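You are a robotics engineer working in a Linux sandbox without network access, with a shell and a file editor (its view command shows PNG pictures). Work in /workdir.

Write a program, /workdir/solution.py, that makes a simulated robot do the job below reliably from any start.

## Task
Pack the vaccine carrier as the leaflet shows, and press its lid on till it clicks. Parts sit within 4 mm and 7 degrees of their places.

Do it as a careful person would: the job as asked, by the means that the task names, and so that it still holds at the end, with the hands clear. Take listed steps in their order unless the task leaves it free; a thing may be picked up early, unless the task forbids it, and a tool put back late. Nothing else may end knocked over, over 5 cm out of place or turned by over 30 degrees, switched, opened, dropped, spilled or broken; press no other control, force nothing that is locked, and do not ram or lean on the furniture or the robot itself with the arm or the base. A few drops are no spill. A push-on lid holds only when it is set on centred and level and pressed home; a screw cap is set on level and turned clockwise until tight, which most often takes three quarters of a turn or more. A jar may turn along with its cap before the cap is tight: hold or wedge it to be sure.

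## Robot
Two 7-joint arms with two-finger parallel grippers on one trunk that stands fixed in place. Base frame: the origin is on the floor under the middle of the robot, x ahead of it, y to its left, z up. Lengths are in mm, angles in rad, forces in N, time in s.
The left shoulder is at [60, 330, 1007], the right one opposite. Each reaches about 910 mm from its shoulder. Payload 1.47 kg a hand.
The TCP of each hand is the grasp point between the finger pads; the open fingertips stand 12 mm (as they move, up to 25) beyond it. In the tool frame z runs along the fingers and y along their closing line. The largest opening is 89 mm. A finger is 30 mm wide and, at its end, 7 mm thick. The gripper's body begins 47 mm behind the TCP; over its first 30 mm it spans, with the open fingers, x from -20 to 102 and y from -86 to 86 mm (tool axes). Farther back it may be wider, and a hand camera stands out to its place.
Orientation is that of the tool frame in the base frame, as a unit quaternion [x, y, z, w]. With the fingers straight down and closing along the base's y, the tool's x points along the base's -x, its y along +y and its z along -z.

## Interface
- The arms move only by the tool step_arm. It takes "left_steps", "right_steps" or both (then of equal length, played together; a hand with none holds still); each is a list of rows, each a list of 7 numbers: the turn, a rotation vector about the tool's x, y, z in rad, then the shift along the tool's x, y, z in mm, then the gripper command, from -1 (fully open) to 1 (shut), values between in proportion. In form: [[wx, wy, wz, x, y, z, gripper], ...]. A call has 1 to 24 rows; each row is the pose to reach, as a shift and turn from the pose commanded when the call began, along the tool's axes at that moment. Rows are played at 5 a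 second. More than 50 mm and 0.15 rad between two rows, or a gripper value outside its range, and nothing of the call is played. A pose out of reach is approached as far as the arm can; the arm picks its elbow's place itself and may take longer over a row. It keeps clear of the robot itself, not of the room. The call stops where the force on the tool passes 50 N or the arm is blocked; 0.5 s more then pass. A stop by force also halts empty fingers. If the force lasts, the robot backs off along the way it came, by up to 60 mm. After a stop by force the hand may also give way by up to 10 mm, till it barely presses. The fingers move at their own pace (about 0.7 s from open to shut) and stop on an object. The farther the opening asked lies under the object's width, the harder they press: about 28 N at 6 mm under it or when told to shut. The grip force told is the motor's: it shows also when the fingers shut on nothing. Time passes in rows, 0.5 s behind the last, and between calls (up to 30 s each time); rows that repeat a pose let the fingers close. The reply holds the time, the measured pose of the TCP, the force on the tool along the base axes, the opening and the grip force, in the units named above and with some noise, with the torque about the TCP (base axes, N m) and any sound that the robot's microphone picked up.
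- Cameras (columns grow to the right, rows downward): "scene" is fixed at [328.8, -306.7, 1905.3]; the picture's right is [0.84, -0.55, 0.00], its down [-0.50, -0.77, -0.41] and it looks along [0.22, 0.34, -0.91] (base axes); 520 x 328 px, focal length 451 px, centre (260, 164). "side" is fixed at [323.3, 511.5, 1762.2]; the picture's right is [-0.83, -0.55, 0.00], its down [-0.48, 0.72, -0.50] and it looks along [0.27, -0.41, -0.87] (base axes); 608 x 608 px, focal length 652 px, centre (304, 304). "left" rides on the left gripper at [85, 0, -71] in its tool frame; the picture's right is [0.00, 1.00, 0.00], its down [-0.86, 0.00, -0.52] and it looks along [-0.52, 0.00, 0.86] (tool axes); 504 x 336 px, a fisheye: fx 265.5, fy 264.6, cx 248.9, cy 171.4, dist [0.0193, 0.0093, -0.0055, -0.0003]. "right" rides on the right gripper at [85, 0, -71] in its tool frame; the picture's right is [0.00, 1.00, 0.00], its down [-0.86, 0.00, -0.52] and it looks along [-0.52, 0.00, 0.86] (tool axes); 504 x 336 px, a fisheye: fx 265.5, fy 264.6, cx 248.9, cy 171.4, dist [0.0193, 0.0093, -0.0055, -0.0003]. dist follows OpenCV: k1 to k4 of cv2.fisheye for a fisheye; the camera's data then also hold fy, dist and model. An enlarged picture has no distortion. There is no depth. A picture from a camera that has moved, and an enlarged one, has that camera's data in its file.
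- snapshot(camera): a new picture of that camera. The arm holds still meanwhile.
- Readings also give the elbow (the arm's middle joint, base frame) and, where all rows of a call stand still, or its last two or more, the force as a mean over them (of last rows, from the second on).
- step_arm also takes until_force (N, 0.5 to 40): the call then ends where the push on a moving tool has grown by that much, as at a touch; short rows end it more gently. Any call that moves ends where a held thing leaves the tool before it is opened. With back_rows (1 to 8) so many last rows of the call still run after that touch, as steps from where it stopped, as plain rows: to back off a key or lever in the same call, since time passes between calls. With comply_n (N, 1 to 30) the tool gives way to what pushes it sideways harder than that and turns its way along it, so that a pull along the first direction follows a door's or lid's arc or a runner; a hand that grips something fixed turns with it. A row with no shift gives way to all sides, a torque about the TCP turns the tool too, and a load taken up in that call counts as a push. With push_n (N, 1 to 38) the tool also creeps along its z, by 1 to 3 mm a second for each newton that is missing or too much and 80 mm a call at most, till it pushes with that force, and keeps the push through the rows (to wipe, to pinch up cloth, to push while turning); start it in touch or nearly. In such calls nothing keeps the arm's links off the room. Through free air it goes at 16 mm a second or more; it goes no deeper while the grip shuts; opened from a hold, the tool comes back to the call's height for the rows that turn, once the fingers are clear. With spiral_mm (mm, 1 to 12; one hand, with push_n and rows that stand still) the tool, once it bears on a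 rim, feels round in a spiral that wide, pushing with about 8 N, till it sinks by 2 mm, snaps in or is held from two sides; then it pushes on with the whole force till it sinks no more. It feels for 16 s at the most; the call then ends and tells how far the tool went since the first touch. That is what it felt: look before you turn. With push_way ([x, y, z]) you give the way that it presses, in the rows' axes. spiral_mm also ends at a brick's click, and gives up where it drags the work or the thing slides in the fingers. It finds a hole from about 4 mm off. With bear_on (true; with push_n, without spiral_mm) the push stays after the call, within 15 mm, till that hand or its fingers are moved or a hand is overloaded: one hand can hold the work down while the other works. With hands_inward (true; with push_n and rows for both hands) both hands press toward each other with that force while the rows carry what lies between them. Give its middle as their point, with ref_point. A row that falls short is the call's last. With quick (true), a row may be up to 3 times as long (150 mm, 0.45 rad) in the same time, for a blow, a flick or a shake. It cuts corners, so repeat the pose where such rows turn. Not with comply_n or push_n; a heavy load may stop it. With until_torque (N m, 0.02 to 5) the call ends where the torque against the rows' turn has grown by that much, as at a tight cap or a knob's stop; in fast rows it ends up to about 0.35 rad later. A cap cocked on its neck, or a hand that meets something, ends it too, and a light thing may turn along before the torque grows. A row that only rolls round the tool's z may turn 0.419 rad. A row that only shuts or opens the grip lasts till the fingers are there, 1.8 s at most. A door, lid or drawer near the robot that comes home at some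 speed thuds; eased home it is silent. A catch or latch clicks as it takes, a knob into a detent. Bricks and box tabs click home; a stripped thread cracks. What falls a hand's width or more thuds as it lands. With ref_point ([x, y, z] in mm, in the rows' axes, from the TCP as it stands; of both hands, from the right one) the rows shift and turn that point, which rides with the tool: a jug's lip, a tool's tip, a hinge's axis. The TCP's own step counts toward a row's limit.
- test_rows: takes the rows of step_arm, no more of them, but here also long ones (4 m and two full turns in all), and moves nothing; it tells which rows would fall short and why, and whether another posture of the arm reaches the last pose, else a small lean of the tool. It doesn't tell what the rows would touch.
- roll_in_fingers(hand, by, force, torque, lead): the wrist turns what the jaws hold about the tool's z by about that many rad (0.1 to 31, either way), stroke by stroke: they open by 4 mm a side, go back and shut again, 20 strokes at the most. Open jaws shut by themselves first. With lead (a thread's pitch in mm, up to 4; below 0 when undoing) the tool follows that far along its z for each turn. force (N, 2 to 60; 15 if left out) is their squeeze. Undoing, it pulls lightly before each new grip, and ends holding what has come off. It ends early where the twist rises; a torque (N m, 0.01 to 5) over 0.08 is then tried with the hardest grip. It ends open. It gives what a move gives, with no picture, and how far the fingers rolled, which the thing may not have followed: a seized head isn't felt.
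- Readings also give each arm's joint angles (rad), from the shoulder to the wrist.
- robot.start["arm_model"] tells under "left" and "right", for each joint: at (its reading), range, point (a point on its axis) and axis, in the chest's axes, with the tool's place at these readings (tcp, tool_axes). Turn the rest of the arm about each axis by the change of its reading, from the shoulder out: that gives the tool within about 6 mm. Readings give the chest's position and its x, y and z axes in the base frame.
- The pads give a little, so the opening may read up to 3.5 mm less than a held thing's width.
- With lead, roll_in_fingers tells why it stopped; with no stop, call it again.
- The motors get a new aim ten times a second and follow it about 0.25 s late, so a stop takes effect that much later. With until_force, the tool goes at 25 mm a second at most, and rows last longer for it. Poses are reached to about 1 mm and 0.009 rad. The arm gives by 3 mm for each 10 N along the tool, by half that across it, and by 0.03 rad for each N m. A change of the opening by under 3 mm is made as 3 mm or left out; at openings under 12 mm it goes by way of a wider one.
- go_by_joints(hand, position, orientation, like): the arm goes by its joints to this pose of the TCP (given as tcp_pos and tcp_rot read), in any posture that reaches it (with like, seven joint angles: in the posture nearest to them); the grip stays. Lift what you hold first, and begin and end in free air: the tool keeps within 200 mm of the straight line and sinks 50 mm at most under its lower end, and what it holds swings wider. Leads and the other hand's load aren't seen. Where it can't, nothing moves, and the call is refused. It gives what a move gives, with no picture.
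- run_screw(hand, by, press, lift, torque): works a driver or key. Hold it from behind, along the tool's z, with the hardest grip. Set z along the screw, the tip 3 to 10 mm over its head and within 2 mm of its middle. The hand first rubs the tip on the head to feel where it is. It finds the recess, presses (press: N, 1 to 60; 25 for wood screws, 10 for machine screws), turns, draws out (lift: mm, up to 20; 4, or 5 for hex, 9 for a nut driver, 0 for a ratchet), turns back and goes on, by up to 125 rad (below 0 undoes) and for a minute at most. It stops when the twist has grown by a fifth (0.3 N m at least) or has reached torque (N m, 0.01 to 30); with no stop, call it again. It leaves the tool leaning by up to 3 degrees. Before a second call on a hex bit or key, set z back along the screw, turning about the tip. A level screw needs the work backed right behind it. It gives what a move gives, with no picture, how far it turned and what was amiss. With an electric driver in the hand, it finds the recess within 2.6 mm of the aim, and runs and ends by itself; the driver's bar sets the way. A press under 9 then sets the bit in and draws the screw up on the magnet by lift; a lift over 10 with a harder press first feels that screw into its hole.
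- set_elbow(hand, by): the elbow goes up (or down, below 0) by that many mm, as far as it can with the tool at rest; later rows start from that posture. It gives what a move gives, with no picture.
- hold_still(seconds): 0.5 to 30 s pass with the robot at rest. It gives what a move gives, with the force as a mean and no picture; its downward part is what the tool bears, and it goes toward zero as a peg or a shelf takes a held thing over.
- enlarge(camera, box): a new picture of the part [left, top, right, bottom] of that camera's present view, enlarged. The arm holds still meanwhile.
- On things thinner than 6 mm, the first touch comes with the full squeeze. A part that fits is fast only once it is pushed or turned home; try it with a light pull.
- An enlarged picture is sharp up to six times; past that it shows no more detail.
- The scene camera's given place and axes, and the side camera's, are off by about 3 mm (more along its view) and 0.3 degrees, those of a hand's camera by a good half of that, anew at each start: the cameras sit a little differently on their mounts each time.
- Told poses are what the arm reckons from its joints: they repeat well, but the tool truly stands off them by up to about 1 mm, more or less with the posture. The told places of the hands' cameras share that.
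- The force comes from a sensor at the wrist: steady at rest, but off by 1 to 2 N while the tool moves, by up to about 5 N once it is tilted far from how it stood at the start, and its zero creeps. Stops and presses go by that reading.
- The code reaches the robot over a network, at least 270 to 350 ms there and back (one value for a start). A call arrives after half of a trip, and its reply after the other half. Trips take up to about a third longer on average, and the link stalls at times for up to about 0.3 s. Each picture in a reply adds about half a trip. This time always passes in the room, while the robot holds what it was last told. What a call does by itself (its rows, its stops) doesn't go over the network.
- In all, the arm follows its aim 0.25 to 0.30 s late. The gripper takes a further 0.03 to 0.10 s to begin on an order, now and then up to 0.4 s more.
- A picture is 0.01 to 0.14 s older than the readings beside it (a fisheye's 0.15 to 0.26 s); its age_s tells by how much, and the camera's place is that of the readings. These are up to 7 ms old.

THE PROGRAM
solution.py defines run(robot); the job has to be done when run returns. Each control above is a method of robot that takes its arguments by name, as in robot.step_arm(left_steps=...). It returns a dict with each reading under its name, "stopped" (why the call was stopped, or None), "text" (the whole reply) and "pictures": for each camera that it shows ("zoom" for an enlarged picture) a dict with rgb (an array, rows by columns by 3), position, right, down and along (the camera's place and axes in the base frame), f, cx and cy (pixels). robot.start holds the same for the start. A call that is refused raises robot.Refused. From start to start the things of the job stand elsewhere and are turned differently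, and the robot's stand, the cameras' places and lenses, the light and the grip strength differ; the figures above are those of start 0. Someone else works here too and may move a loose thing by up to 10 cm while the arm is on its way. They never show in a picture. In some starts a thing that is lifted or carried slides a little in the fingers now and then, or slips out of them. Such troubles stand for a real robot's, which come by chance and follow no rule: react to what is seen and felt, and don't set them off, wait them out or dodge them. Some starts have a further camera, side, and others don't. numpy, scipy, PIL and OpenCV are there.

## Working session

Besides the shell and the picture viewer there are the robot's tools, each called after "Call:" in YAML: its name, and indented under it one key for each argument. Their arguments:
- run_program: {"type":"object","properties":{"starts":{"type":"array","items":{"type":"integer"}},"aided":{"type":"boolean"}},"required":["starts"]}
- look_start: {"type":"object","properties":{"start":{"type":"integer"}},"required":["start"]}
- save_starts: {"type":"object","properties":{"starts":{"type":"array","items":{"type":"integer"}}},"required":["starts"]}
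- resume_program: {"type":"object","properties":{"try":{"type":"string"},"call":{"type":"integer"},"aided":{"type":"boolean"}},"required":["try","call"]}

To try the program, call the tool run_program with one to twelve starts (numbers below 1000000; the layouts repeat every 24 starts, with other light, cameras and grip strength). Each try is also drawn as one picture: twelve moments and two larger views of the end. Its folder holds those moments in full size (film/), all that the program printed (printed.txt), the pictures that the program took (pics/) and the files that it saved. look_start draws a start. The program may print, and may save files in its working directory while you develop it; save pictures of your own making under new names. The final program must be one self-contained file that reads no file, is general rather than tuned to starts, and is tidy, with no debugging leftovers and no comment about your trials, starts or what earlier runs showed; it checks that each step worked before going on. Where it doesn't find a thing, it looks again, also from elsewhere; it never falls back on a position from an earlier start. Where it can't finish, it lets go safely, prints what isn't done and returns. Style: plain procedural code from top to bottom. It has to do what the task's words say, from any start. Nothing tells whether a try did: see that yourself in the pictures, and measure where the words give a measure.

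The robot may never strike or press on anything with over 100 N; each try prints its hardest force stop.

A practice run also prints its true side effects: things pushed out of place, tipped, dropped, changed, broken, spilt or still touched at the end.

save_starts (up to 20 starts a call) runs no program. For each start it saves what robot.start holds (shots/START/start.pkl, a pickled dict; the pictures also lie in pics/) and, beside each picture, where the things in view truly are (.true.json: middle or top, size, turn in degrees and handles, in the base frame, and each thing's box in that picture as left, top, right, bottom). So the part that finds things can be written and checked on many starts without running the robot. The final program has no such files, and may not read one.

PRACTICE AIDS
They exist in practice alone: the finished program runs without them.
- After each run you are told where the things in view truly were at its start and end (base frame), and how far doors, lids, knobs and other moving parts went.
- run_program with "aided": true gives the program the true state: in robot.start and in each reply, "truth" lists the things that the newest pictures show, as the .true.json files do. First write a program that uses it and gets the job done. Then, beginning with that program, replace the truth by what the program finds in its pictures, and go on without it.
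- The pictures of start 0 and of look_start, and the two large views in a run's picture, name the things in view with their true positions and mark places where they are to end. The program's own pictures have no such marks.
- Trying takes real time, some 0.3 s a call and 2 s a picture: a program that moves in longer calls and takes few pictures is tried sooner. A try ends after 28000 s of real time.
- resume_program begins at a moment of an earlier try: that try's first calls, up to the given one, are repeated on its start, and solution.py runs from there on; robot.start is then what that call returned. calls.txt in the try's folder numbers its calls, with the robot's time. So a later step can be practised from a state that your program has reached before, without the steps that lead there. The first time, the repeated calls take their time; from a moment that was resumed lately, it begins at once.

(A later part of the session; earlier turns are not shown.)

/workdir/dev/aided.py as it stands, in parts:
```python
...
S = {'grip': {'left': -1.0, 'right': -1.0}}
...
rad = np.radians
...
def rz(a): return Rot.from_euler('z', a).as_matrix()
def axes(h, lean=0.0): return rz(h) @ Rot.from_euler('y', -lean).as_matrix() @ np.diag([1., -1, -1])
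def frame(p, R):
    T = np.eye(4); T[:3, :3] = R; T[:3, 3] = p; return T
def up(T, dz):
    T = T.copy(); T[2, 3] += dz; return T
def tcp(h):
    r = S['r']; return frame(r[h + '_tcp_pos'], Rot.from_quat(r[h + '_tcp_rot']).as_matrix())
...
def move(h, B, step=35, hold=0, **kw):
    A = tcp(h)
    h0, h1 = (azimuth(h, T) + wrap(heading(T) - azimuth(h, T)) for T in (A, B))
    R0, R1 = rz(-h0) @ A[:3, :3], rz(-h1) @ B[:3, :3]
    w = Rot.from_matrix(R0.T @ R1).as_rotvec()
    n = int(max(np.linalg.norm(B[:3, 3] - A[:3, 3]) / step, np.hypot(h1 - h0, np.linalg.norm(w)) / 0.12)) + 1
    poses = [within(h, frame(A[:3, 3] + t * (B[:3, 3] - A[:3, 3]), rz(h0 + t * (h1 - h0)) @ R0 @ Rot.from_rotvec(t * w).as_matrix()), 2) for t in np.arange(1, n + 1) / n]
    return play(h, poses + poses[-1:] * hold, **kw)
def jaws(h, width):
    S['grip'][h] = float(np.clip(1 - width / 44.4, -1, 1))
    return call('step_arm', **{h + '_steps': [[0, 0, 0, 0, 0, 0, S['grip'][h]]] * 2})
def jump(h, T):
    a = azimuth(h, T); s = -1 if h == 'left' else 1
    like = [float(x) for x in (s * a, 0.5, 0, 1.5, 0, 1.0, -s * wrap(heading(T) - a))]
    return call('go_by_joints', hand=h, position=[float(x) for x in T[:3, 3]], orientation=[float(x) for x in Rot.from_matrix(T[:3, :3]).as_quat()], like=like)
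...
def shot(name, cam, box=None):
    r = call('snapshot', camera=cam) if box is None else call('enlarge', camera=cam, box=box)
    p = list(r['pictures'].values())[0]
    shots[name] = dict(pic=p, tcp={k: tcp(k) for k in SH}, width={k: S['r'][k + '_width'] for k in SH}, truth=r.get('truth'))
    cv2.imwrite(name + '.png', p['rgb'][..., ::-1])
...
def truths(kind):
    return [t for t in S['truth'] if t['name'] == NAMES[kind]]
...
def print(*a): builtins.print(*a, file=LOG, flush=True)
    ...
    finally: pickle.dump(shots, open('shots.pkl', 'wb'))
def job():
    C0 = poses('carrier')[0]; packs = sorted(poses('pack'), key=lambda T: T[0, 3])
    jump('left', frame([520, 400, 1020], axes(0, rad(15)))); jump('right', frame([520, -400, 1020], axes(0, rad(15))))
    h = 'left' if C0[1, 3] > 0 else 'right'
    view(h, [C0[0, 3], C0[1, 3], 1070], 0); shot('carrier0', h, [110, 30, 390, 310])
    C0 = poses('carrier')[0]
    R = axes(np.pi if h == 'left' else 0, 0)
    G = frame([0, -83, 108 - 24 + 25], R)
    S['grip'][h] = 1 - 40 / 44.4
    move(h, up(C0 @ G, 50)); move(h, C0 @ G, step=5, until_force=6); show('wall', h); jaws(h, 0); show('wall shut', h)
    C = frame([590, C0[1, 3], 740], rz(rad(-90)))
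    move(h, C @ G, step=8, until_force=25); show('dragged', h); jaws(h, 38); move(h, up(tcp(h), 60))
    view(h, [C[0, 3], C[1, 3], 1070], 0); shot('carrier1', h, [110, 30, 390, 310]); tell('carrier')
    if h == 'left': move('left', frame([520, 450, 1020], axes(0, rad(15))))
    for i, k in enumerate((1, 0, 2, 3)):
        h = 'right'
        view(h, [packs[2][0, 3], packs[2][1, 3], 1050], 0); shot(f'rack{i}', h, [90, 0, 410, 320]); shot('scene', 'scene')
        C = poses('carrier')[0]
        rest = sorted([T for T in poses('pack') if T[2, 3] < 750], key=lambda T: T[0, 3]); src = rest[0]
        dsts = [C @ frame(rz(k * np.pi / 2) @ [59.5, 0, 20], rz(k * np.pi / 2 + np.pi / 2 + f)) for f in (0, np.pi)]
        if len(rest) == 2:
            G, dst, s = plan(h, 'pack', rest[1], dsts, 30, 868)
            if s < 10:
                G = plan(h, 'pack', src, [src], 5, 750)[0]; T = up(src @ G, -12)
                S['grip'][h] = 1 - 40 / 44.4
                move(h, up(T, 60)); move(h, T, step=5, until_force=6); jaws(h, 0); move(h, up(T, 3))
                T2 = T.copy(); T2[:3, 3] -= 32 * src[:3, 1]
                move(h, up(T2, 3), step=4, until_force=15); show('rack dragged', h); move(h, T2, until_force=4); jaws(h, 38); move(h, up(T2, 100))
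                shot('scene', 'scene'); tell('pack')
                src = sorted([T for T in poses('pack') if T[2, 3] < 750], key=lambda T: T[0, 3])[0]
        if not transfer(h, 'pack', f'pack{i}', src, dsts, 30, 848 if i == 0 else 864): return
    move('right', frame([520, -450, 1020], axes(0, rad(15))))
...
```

```bash
cd /workdir; for s in 3 7; do grep -A7 '^shut' runs/007_start$s/log.txt | tail -8 | cut -c1-120; done
python - <<'EOF'
s=open('dev/aided.py').read()
s=s[:s.index("def job():")]+'''
def job():
    jump('right', frame([520, -400, 1020], axes(0, rad(15))))
    h = 'right'
    for i in range(9):
        shot('s', 'scene')
        ok = sorted([frame([*t['centre'][:2], t['foot_top_z'][0]], rz(rad(t['yaw']))) for t in truths('pack') if t['tilt'] < 3 and t['centre'][0] < 735], key=lambda T: T[0, 3])
        if not ok: return
        src = ok[0]; R = axes(np.pi if src[1, 0] < 0 else 0, 0)
        T = src @ frame([0, 0, 104 - 50 + 25], R)
        S['grip'][h] = 1 - 40 / 44.4
        move(h, up(T, 100)); move(h, T, step=8, until_force=6); jaws(h, 0); t0 = S['r']['t']
        out = []; last = 0
        for z in (30, 70, 120, 120, 80, 120, 80, 120, 80, 30):
            move(h, up(T, z), step=20)
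            r = S['r']; c = min((np.array(t['centre']) for t in truths('pack')), key=lambda c: np.linalg.norm(c[:2] - T[:2, 3]))
            d = round(tcp(h)[2, 3] - c[2] - 27)
            if abs(d - last) > 1.5 or r['right_grip_force'] < 15 or r['stopped']: out.append(f"[+{r['t']-t0:.1f}s z{z} slid {d} gf {r['right_grip_force']} {'LEFT' if r['stopped'] else ''}]")
            last = d
            if r['right_width'] < 5: break
        print('CYCLE', i, t0, *out)
        if S['r']['right_width'] > 5: move(h, T, step=8, until_force=6)
        jaws(h, 40); move(h, up(T, 100))
'''
open('solution.py','w').write(s)
EOF
```

```text
shut t=48.5 p=[650.9, -342.9, 829.8] F=[-0.5, 0.3, 0.5] M=[0.0, -0.1, -0.01] w=22.1 gf=28.1 q=[-0.1, 0.6, 0.0, 1.7, -0.0
up t=49.9 p=[651.1, -343.2, 854.6] F=[0.5, -0.2, 0.0] M=[-0.11, -0.13, -0.01] w=22.1 gf=28.2 q=[-0.1, 0.5, 0.0, 1.7, -0.
      HELD 27 51.1 ice pack rel [  1.   1. -58.] yaw 0 tilt 0 gf 27.4 w 22.1 z 878.0
up t=51.1 p=[650.9, -342.7, 878.0] F=[-0.2, 0.3, -2.2] M=[-0.07, -0.04, -0.01] w=22.1 gf=27.4 q=[-0.1, 0.5, 0.0, 1.6, -0
      HELD 28 52.5 ice pack rel [  1.   1. -58.] yaw 0 tilt 0 gf 27.9 w 22.1 z 904.2
up t=52.5 p=[650.7, -343.3, 904.2] F=[-0.2, 0.6, -2.4] M=[-0.1, -0.04, 0.0] w=22.1 gf=27.9 q=[-0.1, 0.5, 0.1, 1.6, -0.0,
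      HELD 29 53.7 ice pack rel [  1.   0. -58.] yaw 0 tilt 0 gf 28.1 w 22.1 z 928.6
up t=53.7 p=[651.4, -343.0, 928.6] F=[-0.3, 0.3, -2.3] M=[-0.06, -0.05, 0.0] w=22.1 gf=28.1 q=[-0.1, 0.4, 0.1, 1.6, -0.0
shut t=54.3 p=[656.6, -389.5, 829.1] F=[0.2, 0.2, 0.6] M=[-0.05, -0.01, 0.03] w=22.1 gf=22.7 q=[-0.1, 0.6, 0.0, 1.6, -0.
      HELD 26 56.4 ice pack rel [ -0.   0. -58.] yaw 0 tilt 0 gf 23.5 w 22.1 z 855.3
up t=56.4 p=[658.1, -388.6, 855.3] F=[-1.4, 0.3, 4.1] M=[0.01, 0.09, -0.01] w=22.1 gf=23.5 q=[-0.1, 0.5, 0.0, 1.6, -0.0,
      HELD 27 58.6 ice pack rel [ -0.   1. -58.] yaw 0 tilt 1 gf 22.6 w 22.1 z 877.9
up t=58.6 p=[656.8, -388.7, 877.9] F=[0.0, 0.1, -1.8] M=[-0.02, 0.0, 0.0] w=22.1 gf=22.6 q=[-0.1, 0.5, 0.0, 1.6, -0.0, 1
      HELD 28 60.1 ice pack rel [ -1.   1. -58.] yaw 0 tilt 1 gf 23.0 w 22.1 z 904.0
up t=60.1 p=[656.9, -389.0, 904.0] F=[0.0, -0.1, -1.9] M=[0.02, -0.01, 0.0] w=22.1 gf=23.0 q=[-0.1, 0.5, 0.0, 1.6, -0.0,
      HELD 29 61.6 ice pack rel [  0.  -0. -58.] yaw 0 tilt 0 gf 23.1 w 22.1 z 929.1
```

Call:
run_program:
  starts: [3,7,24,25,26,27,28,29]
  aided: true

```text
start 3: the program ran to its end; ended at 240 s after 154 calls; force stops 0; side effects: none; picture: runs/008_start3/film.png
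truly, at the start (base frame, mm): vaccine carrier middle [703.0, -156.0, 794.0], turned -91.0 degrees; ice pack middle [596.0, -349.0, 797.0], turned -84.0 degrees; ice pack middle [651.0, -343.0, 797.0], turned -84.0 degrees; ice pack middle [707.0, -337.0, 797.0], turned -84.0 degrees; ice pack middle [763.0, -332.0, 797.0], turned -84.0 degrees; vial holder middle [577.0, 189.0, 774.0], turned -85.0 degrees; temperature logger middle [605.0, 111.0, 771.0], turned -24.0 degrees; foam pad middle [590.0, 32.0, 756.0], turned -85.0 degrees; carrier lid middle [748.0, 123.0, 776.0], turned -85.0 degrees
truly, at the end (base frame, mm): vaccine carrier middle [703.0, -156.0, 794.0], turned -91.0 degrees; ice pack middle [594.0, -348.0, 797.0], turned -84.0 degrees; ice pack middle [651.0, -343.0, 797.0], turned -84.0 degrees; ice pack middle [706.0, -337.0, 797.0], turned -84.0 degrees; ice pack middle [762.0, -332.0, 797.0], turned -84.0 degrees; vial holder middle [577.0, 189.0, 774.0], turned -85.0 degrees; temperature logger middle [605.0, 111.0, 771.0], turned -24.0 degrees; foam pad middle [590.0, 32.0, 756.0], turned -85.0 degrees; carrier lid middle [748.0, 123.0, 776.0], turned -85.0 degrees; ice pack rack middle [678.0, -340.0, 755.0], turned -84.0 degrees; green t-shirt middle [647.0, -613.0, 792.0], its own corners (two of the hem, then the upper outer ends) [[757.0, -588.0, 795.0], [754.0, -664.0, 789.0], [675.0, -680.0, 791.0], [678.0, -551.0, 792.0]], the middle of its top edge [759.0, -611.0, 791.0], 28% lying open; folded green t-shirt middle [666.0, -610.0, 771.0], turned -89.0 degrees; folded green t-shirt middle [665.0, -619.0, 750.0], turned -91.0 degrees

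start 7: the program ran to its end; ended at 265 s after 154 calls; force stops 0; side effects: none; picture: runs/008_start7/film.png
truly, at the start (base frame, mm): vaccine carrier middle [661.0, -120.0, 794.0], turned -99.0 degrees; ice pack middle [601.0, -395.0, 797.0], turned -83.0 degrees; ice pack middle [657.0, -389.0, 797.0], turned -83.0 degrees; ice pack middle [712.0, -382.0, 797.0], turned -83.0 degrees; ice pack middle [768.0, -375.0, 797.0], turned -83.0 degrees; vial holder middle [585.0, 227.0, 774.0], turned -89.0 degrees; temperature logger middle [630.0, 146.0, 771.0], turned -123.0 degrees; foam pad middle [588.0, 69.0, 756.0], turned -89.0 degrees; carrier lid middle [752.0, 150.0, 776.0], turned -89.0 degrees; ice pack rack middle [684.0, -385.0, 755.0], turned -83.0 degrees; green t-shirt middle [647.0, -613.0, 792.0], its own corners (two of the hem, then the upper outer ends) [[757.0, -588.0, 795.0], [754.0, -664.0, 789.0], [675.0, -680.0, 791.0], [678.0, -551.0, 792.0]], the middle of its top edge [759.0, -611.0, 791.0], 28% lying open
truly, at the end (base frame, mm): vaccine carrier middle [661.0, -120.0, 794.0], turned -99.0 degrees; ice pack middle [600.0, -395.0, 797.0], turned -83.0 degrees; ice pack middle [655.0, -389.0, 797.0], turned -83.0 degrees; ice pack middle [711.0, -382.0, 797.0], turned -83.0 degrees; ice pack middle [766.0, -375.0, 797.0], turned -83.0 degrees; vial holder middle [585.0, 227.0, 774.0], turned -89.0 degrees; temperature logger middle [630.0, 146.0, 771.0], turned -123.0 degrees; foam pad middle [588.0, 69.0, 756.0], turned -89.0 degrees; carrier lid middle [752.0, 150.0, 776.0], turned -89.0 degrees; ice pack rack middle [683.0, -385.0, 755.0], turned -83.0 degrees; green t-shirt middle [647.0, -613.0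, 792.0], its own corners (two of the hem, then the upper outer ends) [[757.0, -588.0, 795.0], [754.0, -664.0, 789.0], [675.0, -680.0, 791.0], [678.0, -551.0, 792.0]], the middle of its top edge [759.0, -611.0, 791.0], 28% lying open; folded green t-shirt middle [666.0, -610.0, 771.0], turned -89.0 degrees; folded green t-shirt middle [665.0, -619.0, 750.0], turned -91.0 degrees; carrier leaflet middle [987.0, -194.0, 873.0], turned -94.0 degrees

start 24: the program ran to its end; ended at 261 s after 154 calls; force stops 0; side effects: none; picture: runs/008_start24/film.png
truly, at the start (base frame, mm): vaccine carrier middle [674.0, 57.0, 794.0], turned -117.0 degrees; ice pack middle [594.0, -188.0, 797.0], turned -89.0 degrees; ice pack middle [650.0, -187.0, 797.0], turned -89.0 degrees; ice pack middle [706.0, -186.0, 797.0], turned -89.0 degrees; ice pack middle [762.0, -186.0, 797.0], turned -89.0 degrees; vial holder middle [596.0, 428.0, 774.0], turned -92.0 degrees; temperature logger middle [593.0, 353.0, 771.0], turned -92.0 degrees; foam pad middle [590.0, 271.0, 756.0], turned -92.0 degrees; carrier lid middle [758.0, 342.0, 776.0], turned -92.0 degrees; white kit tray middle [698.0, 345.0, 744.0], turned -92.0 degrees; green t-shirt middle [647.0, -413.0, 792.0], its own corners (two of the hem, then the upper outer ends) [[758.0, -388.0, 795.0], [754.0, -464.0, 789.0], [675.0, -480.0, 791.0], [678.0, -351.0, 792.0]], the middle of its top edge [759.0, -411.0, 791.0], 28% lying open
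truly, at the end (base frame, mm): vaccine carrier middle [674.0, 57.0, 794.0], turned -117.0 degrees; ice pack middle [593.0, -190.0, 797.0], turned -88.0 degrees; ice pack middle [649.0, -188.0, 797.0], turned -89.0 degrees; ice pack middle [705.0, -186.0, 797.0], turned -89.0 degrees; ice pack middle [761.0, -185.0, 797.0], turned -89.0 degrees; vial holder middle [596.0, 428.0, 774.0], turned -92.0 degrees; temperature logger middle [593.0, 353.0, 771.0], turned -92.0 degrees; foam pad middle [590.0, 271.0, 756.0], turned -92.0 degrees; carrier lid middle [758.0, 342.0, 776.0], turned -92.0 degrees; ice pack rack middle [677.0, -187.0, 755.0], turned -89.0 degrees; green t-shirt middle [647.0, -413.0, 792.0], its own corners (two of the hem, then the upper outer ends) [[758.0, -388.0, 795.0], [754.0, -464.0, 789.0], [675.0, -480.0, 791.0], [678.0, -351.0, 792.0]], the middle of its top edge [759.0, -411.0, 791.0], 28% lying open; folded green t-shirt middle [666.0, -410.0, 771.0], turned -89.0 degrees; folded green t-shirt middle [665.0, -418.0, 750.0], turned -91.0 degrees; white kit tray middle [698.0, 345.0, 744.0], turned -92.0 degrees

start 25: the program ran to its end; ended at 253 s after 154 calls; force stops 0; side effects: none; picture: runs/008_start25/film.png
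truly, at the start (base frame, mm): vaccine carrier middle [692.0, -8.0, 794.0], turned -88.0 degrees; ice pack middle [614.0, -239.0, 797.0], turned -74.0 degrees; ice pack middle [668.0, -224.0, 797.0], turned -74.0 degrees; ice pack middle [721.0, -208.0, 797.0], turned -74.0 degrees; ice pack middle [775.0, -193.0, 797.0], turned -74.0 degrees; vial holder middle [601.0, 389.0, 774.0], turned -88.0 degrees; temperature logger middle [639.0, 305.0, 771.0], turned -9.0 degrees; foam pad middle [606.0, 231.0, 756.0], turned -88.0 degrees; carrier lid middle [768.0, 314.0, 776.0], turned -88.0 degrees; green t-shirt middle [647.0, -463.0, 792.0], its own corners (two of the hem, then the upper outer ends) [[757.0, -438.0, 795.0], [754.0, -514.0, 789.0], [675.0, -530.0, 791.0], [678.0, -401.0, 792.0]], the middle of its top edge [759.0, -461.0, 791.0], 28% lying open; folded green t-shirt middle [666.0, -460.0, 771.0], turned -89.0 degrees; folded green t-shirt middle [665.0, -469.0, 750.0], turned -91.0 degrees; white kit tray middle [708.0, 313.0, 744.0], turned -88.0 degrees
truly, at the end (base frame, mm): vaccine carrier middle [692.0, -8.0, 794.0], turned -88.0 degrees; ice pack middle [615.0, -240.0, 797.0], turned -74.0 degrees; ice pack middle [668.0, -223.0, 797.0], turned -74.0 degrees; ice pack middle [722.0, -208.0, 797.0], turned -74.0 degrees; ice pack middle [776.0, -193.0, 797.0], turned -74.0 degrees; vial holder middle [601.0, 389.0, 774.0], turned -88.0 degrees; temperature logger middle [639.0, 305.0, 771.0], turned -9.0 degrees; foam pad middle [606.0, 231.0, 756.0], turned -88.0 degrees; carrier lid middle [768.0, 314.0, 776.0], turned -88.0 degrees; ice pack rack middle [695.0, -216.0, 755.0], turned -74.0 degrees; green t-shirt middle [647.0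, -463.0, 792.0], its own corners (two of the hem, then the upper outer ends) [[757.0, -438.0, 795.0], [754.0, -514.0, 789.0], [675.0, -530.0, 791.0], [678.0, -401.0, 792.0]], the middle of its top edge [759.0, -461.0, 791.0], 28% lying open; folded green t-shirt middle [666.0, -460.0, 771.0], turned -89.0 degrees; folded green t-shirt middle [665.0, -469.0, 750.0], turned -91.0 degrees; carrier leaflet middle [950.0, -84.0, 873.0], turned -93.0 degrees; white kit tray middle [708.0, 313.0, 744.0], turned -88.0 degrees

start 26: the program ran to its end; ended at 247 s after 154 calls; force stops 0; side effects: none; picture: runs/008_start26/film.png
truly, at the start (base frame, mm): vaccine carrier middle [672.0, -21.0, 794.0], turned -87.0 degrees; ice pack middle [610.0, -218.0, 797.0], turned -117.0 degrees; ice pack middle [660.0, -244.0, 797.0], turned -117.0 degrees; ice pack middle [710.0, -270.0, 797.0], turned -117.0 degrees; ice pack middle [759.0, -295.0, 797.0], turned -117.0 degrees; vial holder middle [605.0, 328.0, 774.0], turned -88.0 degrees; temperature logger middle [608.0, 252.0, 771.0], turned -88.0 degrees; foam pad middle [611.0, 170.0, 756.0], turned -88.0 degrees; carrier lid middle [773.0, 254.0, 776.0], turned -88.0 degrees; white kit tray middle [713.0, 252.0, 744.0], turned -88.0 degrees; green t-shirt middle [647.0, -513.0, 792.0], its own corners (two of the hem, then the upper outer ends) [[758.0, -488.0, 795.0], [754.0, -564.0, 789.0], [675.0, -580.0, 791.0], [678.0, -451.0, 792.0]], the middle of its top edge [759.0, -511.0, 791.0], 28% lying open
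truly, at the end (base frame, mm): vaccine carrier middle [672.0, -21.0, 794.0], turned -87.0 degrees; ice pack middle [606.0, -215.0, 797.0], turned -117.0 degrees; ice pack middle [656.0, -242.0, 797.0], turned -117.0 degrees; ice pack middle [706.0, -268.0, 797.0], turned -117.0 degrees; ice pack middle [756.0, -293.0, 797.0], turned -117.0 degrees; vial holder middle [605.0, 328.0, 774.0], turned -88.0 degrees; temperature logger middle [608.0, 252.0, 771.0], turned -88.0 degrees; foam pad middle [611.0, 170.0, 756.0], turned -88.0 degrees; carrier lid middle [773.0, 254.0, 776.0], turned -88.0 degrees; ice pack rack middle [681.0, -255.0, 755.0], turned -117.0 degrees; green t-shirt middle [647.0, -513.0, 792.0], its own corners (two of the hem, then the upper outer ends) [[758.0, -488.0, 795.0], [754.0, -564.0, 789.0], [675.0, -580.0, 791.0], [678.0, -451.0, 792.0]], the middle of its top edge [759.0, -511.0, 791.0], 28% lying open; folded green t-shirt middle [666.0, -510.0, 771.0], turned -89.0 degrees; folded green t-shirt middle [665.0, -518.0, 750.0], turned -91.0 degrees; white kit tray middle [713.0, 252.0, 744.0], turned -88.0 degrees; carrier leaflet middle [998.0, -42.0, 873.0], turned -91.0 degrees

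start 27: the program ran to its end; ended at 237 s after 154 calls; force stops 0; side effects: none; picture: runs/008_start27/film.png
truly, at the start (base frame, mm): vaccine carrier middle [703.0, -156.0, 794.0], turned -91.0 degrees; ice pack middle [596.0, -349.0, 797.0], turned -84.0 degrees; ice pack middle [651.0, -343.0, 797.0], turned -84.0 degrees; ice pack middle [707.0, -337.0, 797.0], turned -84.0 degrees; ice pack middle [763.0, -332.0, 797.0], turned -84.0 degrees; vial holder middle [577.0, 189.0, 774.0], turned -85.0 degrees; temperature logger middle [605.0, 111.0, 771.0], turned -24.0 degrees; foam pad middle [590.0, 32.0, 756.0], turned -85.0 degrees; carrier lid middle [748.0, 123.0, 776.0], turned -85.0 degrees; white kit tray middle [688.0, 118.0, 744.0], turned -85.0 degrees
truly, at the end (base frame, mm): vaccine carrier middle [703.0, -156.0, 794.0], turned -91.0 degrees; ice pack middle [600.0, -349.0, 797.0], turned -84.0 degrees; ice pack middle [655.0, -343.0, 797.0], turned -84.0 degrees; ice pack middle [710.0, -337.0, 797.0], turned -84.0 degrees; ice pack middle [766.0, -331.0, 797.0], turned -84.0 degrees; vial holder middle [577.0, 189.0, 774.0], turned -85.0 degrees; temperature logger middle [605.0, 111.0, 771.0], turned -24.0 degrees; foam pad middle [590.0, 32.0, 756.0], turned -85.0 degrees; carrier lid middle [748.0, 123.0, 776.0], turned -85.0 degrees; ice pack rack middle [683.0, -340.0, 755.0], turned -84.0 degrees; green t-shirt middle [647.0, -613.0, 792.0], its own corners (two of the hem, then the upper outer ends) [[757.0, -588.0, 795.0], [754.0, -664.0, 789.0], [675.0, -680.0, 791.0], [678.0, -551.0, 792.0]], the middle of its top edge [759.0, -611.0, 791.0], 28% lying open; folded green t-shirt middle [666.0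, -610.0, 771.0], turned -89.0 degrees; folded green t-shirt middle [665.0, -619.0, 750.0], turned -91.0 degrees; white kit tray middle [688.0, 118.0, 744.0], turned -85.0 degrees

start 28: the program ran to its end; ended at 242 s after 154 calls; force stops 0; side effects: none; picture: runs/008_start28/film.png
truly, at the start (base frame, mm): vaccine carrier middle [724.0, 88.0, 794.0], turned -94.0 degrees; ice pack middle [611.0, -132.0, 797.0], turned -88.0 degrees; ice pack middle [667.0, -131.0, 797.0], turned -88.0 degrees; ice pack middle [723.0, -129.0, 797.0], turned -88.0 degrees; ice pack middle [779.0, -128.0, 797.0], turned -88.0 degrees; vial holder middle [595.0, 426.0, 774.0], turned -87.0 degrees; temperature logger middle [599.0, 350.0, 771.0], turned -87.0 degrees; foam pad middle [603.0, 268.0, 756.0], turned -87.0 degrees; carrier lid middle [764.0, 355.0, 776.0], turned -87.0 degrees; green t-shirt middle [647.0, -413.0, 792.0], its own corners (two of the hem, then the upper outer ends) [[757.0, -388.0, 795.0], [754.0, -464.0, 789.0], [675.0, -480.0, 791.0], [678.0, -351.0, 792.0]], the middle of its top edge [759.0, -411.0, 791.0], 28% lying open; folded green t-shirt middle [666.0, -410.0, 771.0], turned -89.0 degrees; folded green t-shirt middle [665.0, -419.0, 750.0], turned -91.0 degrees; white kit tray middle [704.0, 351.0, 744.0], turned -87.0 degrees
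truly, at the end (base frame, mm): vaccine carrier middle [724.0, 88.0, 794.0], turned -94.0 degrees; ice pack middle [610.0, -130.0, 797.0], turned -88.0 degrees; ice pack middle [666.0, -131.0, 797.0], turned -88.0 degrees; ice pack middle [722.0, -129.0, 797.0], turned -88.0 degrees; ice pack middle [778.0, -127.0, 797.0], turned -88.0 degrees; vial holder middle [595.0, 426.0, 774.0], turned -87.0 degrees; temperature logger middle [599.0, 350.0, 771.0], turned -87.0 degrees; foam pad middle [603.0, 268.0, 756.0], turned -87.0 degrees; carrier lid middle [764.0, 355.0, 776.0], turned -87.0 degrees; ice pack rack middle [694.0, -130.0, 755.0], turned -88.0 degrees; green t-shirt middle [647.0, -413.0, 792.0], its own corners (two of the hem, then the upper outer ends) [[757.0, -388.0, 795.0], [754.0, -464.0, 789.0], [675.0, -480.0, 791.0], [678.0, -351.0, 792.0]], the middle of its top edge [759.0, -411.0, 791.0], 28% lying open; folded green t-shirt middle [666.0, -410.0, 771.0], turned -89.0 degrees; folded green t-shirt middle [665.0, -419.0, 750.0], turned -91.0 degrees; carrier leaflet middle [1000.0, 75.0, 873.0], turned -90.0 degrees; white kit tray middle [704.0, 351.0, 744.0], turned -87.0 degrees

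start 29: the program ran to its end; ended at 242 s after 154 calls; force stops 0; side effects: none; picture: runs/008_start29/film.png
truly, at the start (base frame, mm): vaccine carrier middle [661.0, 27.0, 794.0], turned -96.0 degrees; ice pack middle [595.0, -224.0, 797.0], turned -72.0 degrees; ice pack middle [648.0, -207.0, 797.0], turned -72.0 degrees; ice pack middle [702.0, -190.0, 797.0], turned -72.0 degrees; ice pack middle [755.0, -172.0, 797.0], turned -72.0 degrees; vial holder middle [572.0, 374.0, 774.0], turned -80.0 degrees; temperature logger middle [618.0, 306.0, 771.0], turned 102.0 degrees; foam pad middle [599.0, 219.0, 756.0], turned -80.0 degrees; carrier lid middle [748.0, 324.0, 776.0], turned -80.0 degrees; green t-shirt middle [647.0, -463.0, 792.0], its own corners (two of the hem, then the upper outer ends) [[757.0, -438.0, 795.0], [754.0, -514.0, 789.0], [675.0, -530.0, 791.0], [678.0, -401.0, 792.0]], the middle of its top edge [759.0, -461.0, 791.0], 28% lying open; folded green t-shirt middle [666.0, -460.0, 771.0], turned -89.0 degrees; folded green t-shirt middle [665.0, -469.0, 750.0], turned -91.0 degrees; white kit tray middle [689.0, 314.0, 744.0], turned -80.0 degrees
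truly, at the end (base frame, mm): vaccine carrier middle [661.0, 27.0, 794.0], turned -96.0 degrees; ice pack middle [597.0, -228.0, 797.0], turned -72.0 degrees; ice pack middle [649.0, -207.0, 797.0], turned -72.0 degrees; ice pack middle [702.0, -190.0, 797.0], turned -72.0 degrees; ice pack middle [755.0, -172.0, 797.0], turned -72.0 degrees; vial holder middle [572.0, 374.0, 774.0], turned -80.0 degrees; temperature logger middle [618.0, 306.0, 771.0], turned 102.0 degrees; foam pad middle [599.0, 219.0, 756.0], turned -80.0 degrees; carrier lid middle [748.0, 324.0, 776.0], turned -80.0 degrees; ice pack rack middle [676.0, -198.0, 755.0], turned -72.0 degrees; green t-shirt middle [647.0, -463.0, 792.0], its own corners (two of the hem, then the upper outer ends) [[757.0, -438.0, 795.0], [754.0, -514.0, 789.0], [675.0, -530.0, 791.0], [678.0, -401.0, 792.0]], the middle of its top edge [759.0, -461.0, 791.0], 28% lying open; folded green t-shirt middle [666.0, -460.0, 771.0], turned -89.0 degrees; folded green t-shirt middle [665.0, -469.0, 750.0], turned -91.0 degrees; white kit tray middle [689.0, 314.0, 744.0], turned -80.0 degrees
```

```bash
cd /workdir; for d in runs/008_*; do echo == $d; grep 'CYCLE.*\[\|MOVED.*by [1-9][0-9]' $d/log.txt | cut -c1-150 ; grep -c CYCLE $d/log.txt; done
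```

```text
== runs/008_start24
9
== runs/008_start25
9
== runs/008_start26
9
== runs/008_start27
      MOVED 34 55.9 ice pack by 22 to [ 595. -349.  797.] -84.0 2 tcps [445.6, 126.6, 1048.9] [596.2, -348.8, 845.9]
CYCLE 8 219.7 [+1.2s z30 slid -2 gf 28.1 ]
      MOVED 153 235.2 ice pack by 21 to [ 601. -349.  797.] -84.0 0 tcps [445.6, 126.6, 1048.9] [599.6, -349.2, 844.7]
9
== runs/008_start28
9
== runs/008_start29
CYCLE 4 120.2 [+1.3s z30 slid 31 gf 22.7 ]
CYCLE 5 145.0 [+7.8s z120 slid 4 gf 27.7 ]
CYCLE 8 224.2 [+1.2s z30 slid 32 gf 27.6 ]
9
== runs/008_start3
CYCLE 3 91.6 [+2.0s z30 slid 28 gf 28.5 ]
CYCLE 4 117.8 [+1.4s z30 slid 31 gf 28.0 ]
CYCLE 8 220.8 [+10.8s z120 slid 3 gf 28.0 ]
9
== runs/008_start7
CYCLE 4 128.9 [+1.4s z30 slid 31 gf 22.7 ] [+10.2s z80 slid 38 gf 23.2 ]
CYCLE 7 215.5 [+9.0s z120 slid 3 gf 23.1 ] [+15.1s z30 slid 6 gf 22.9 ]
9
```

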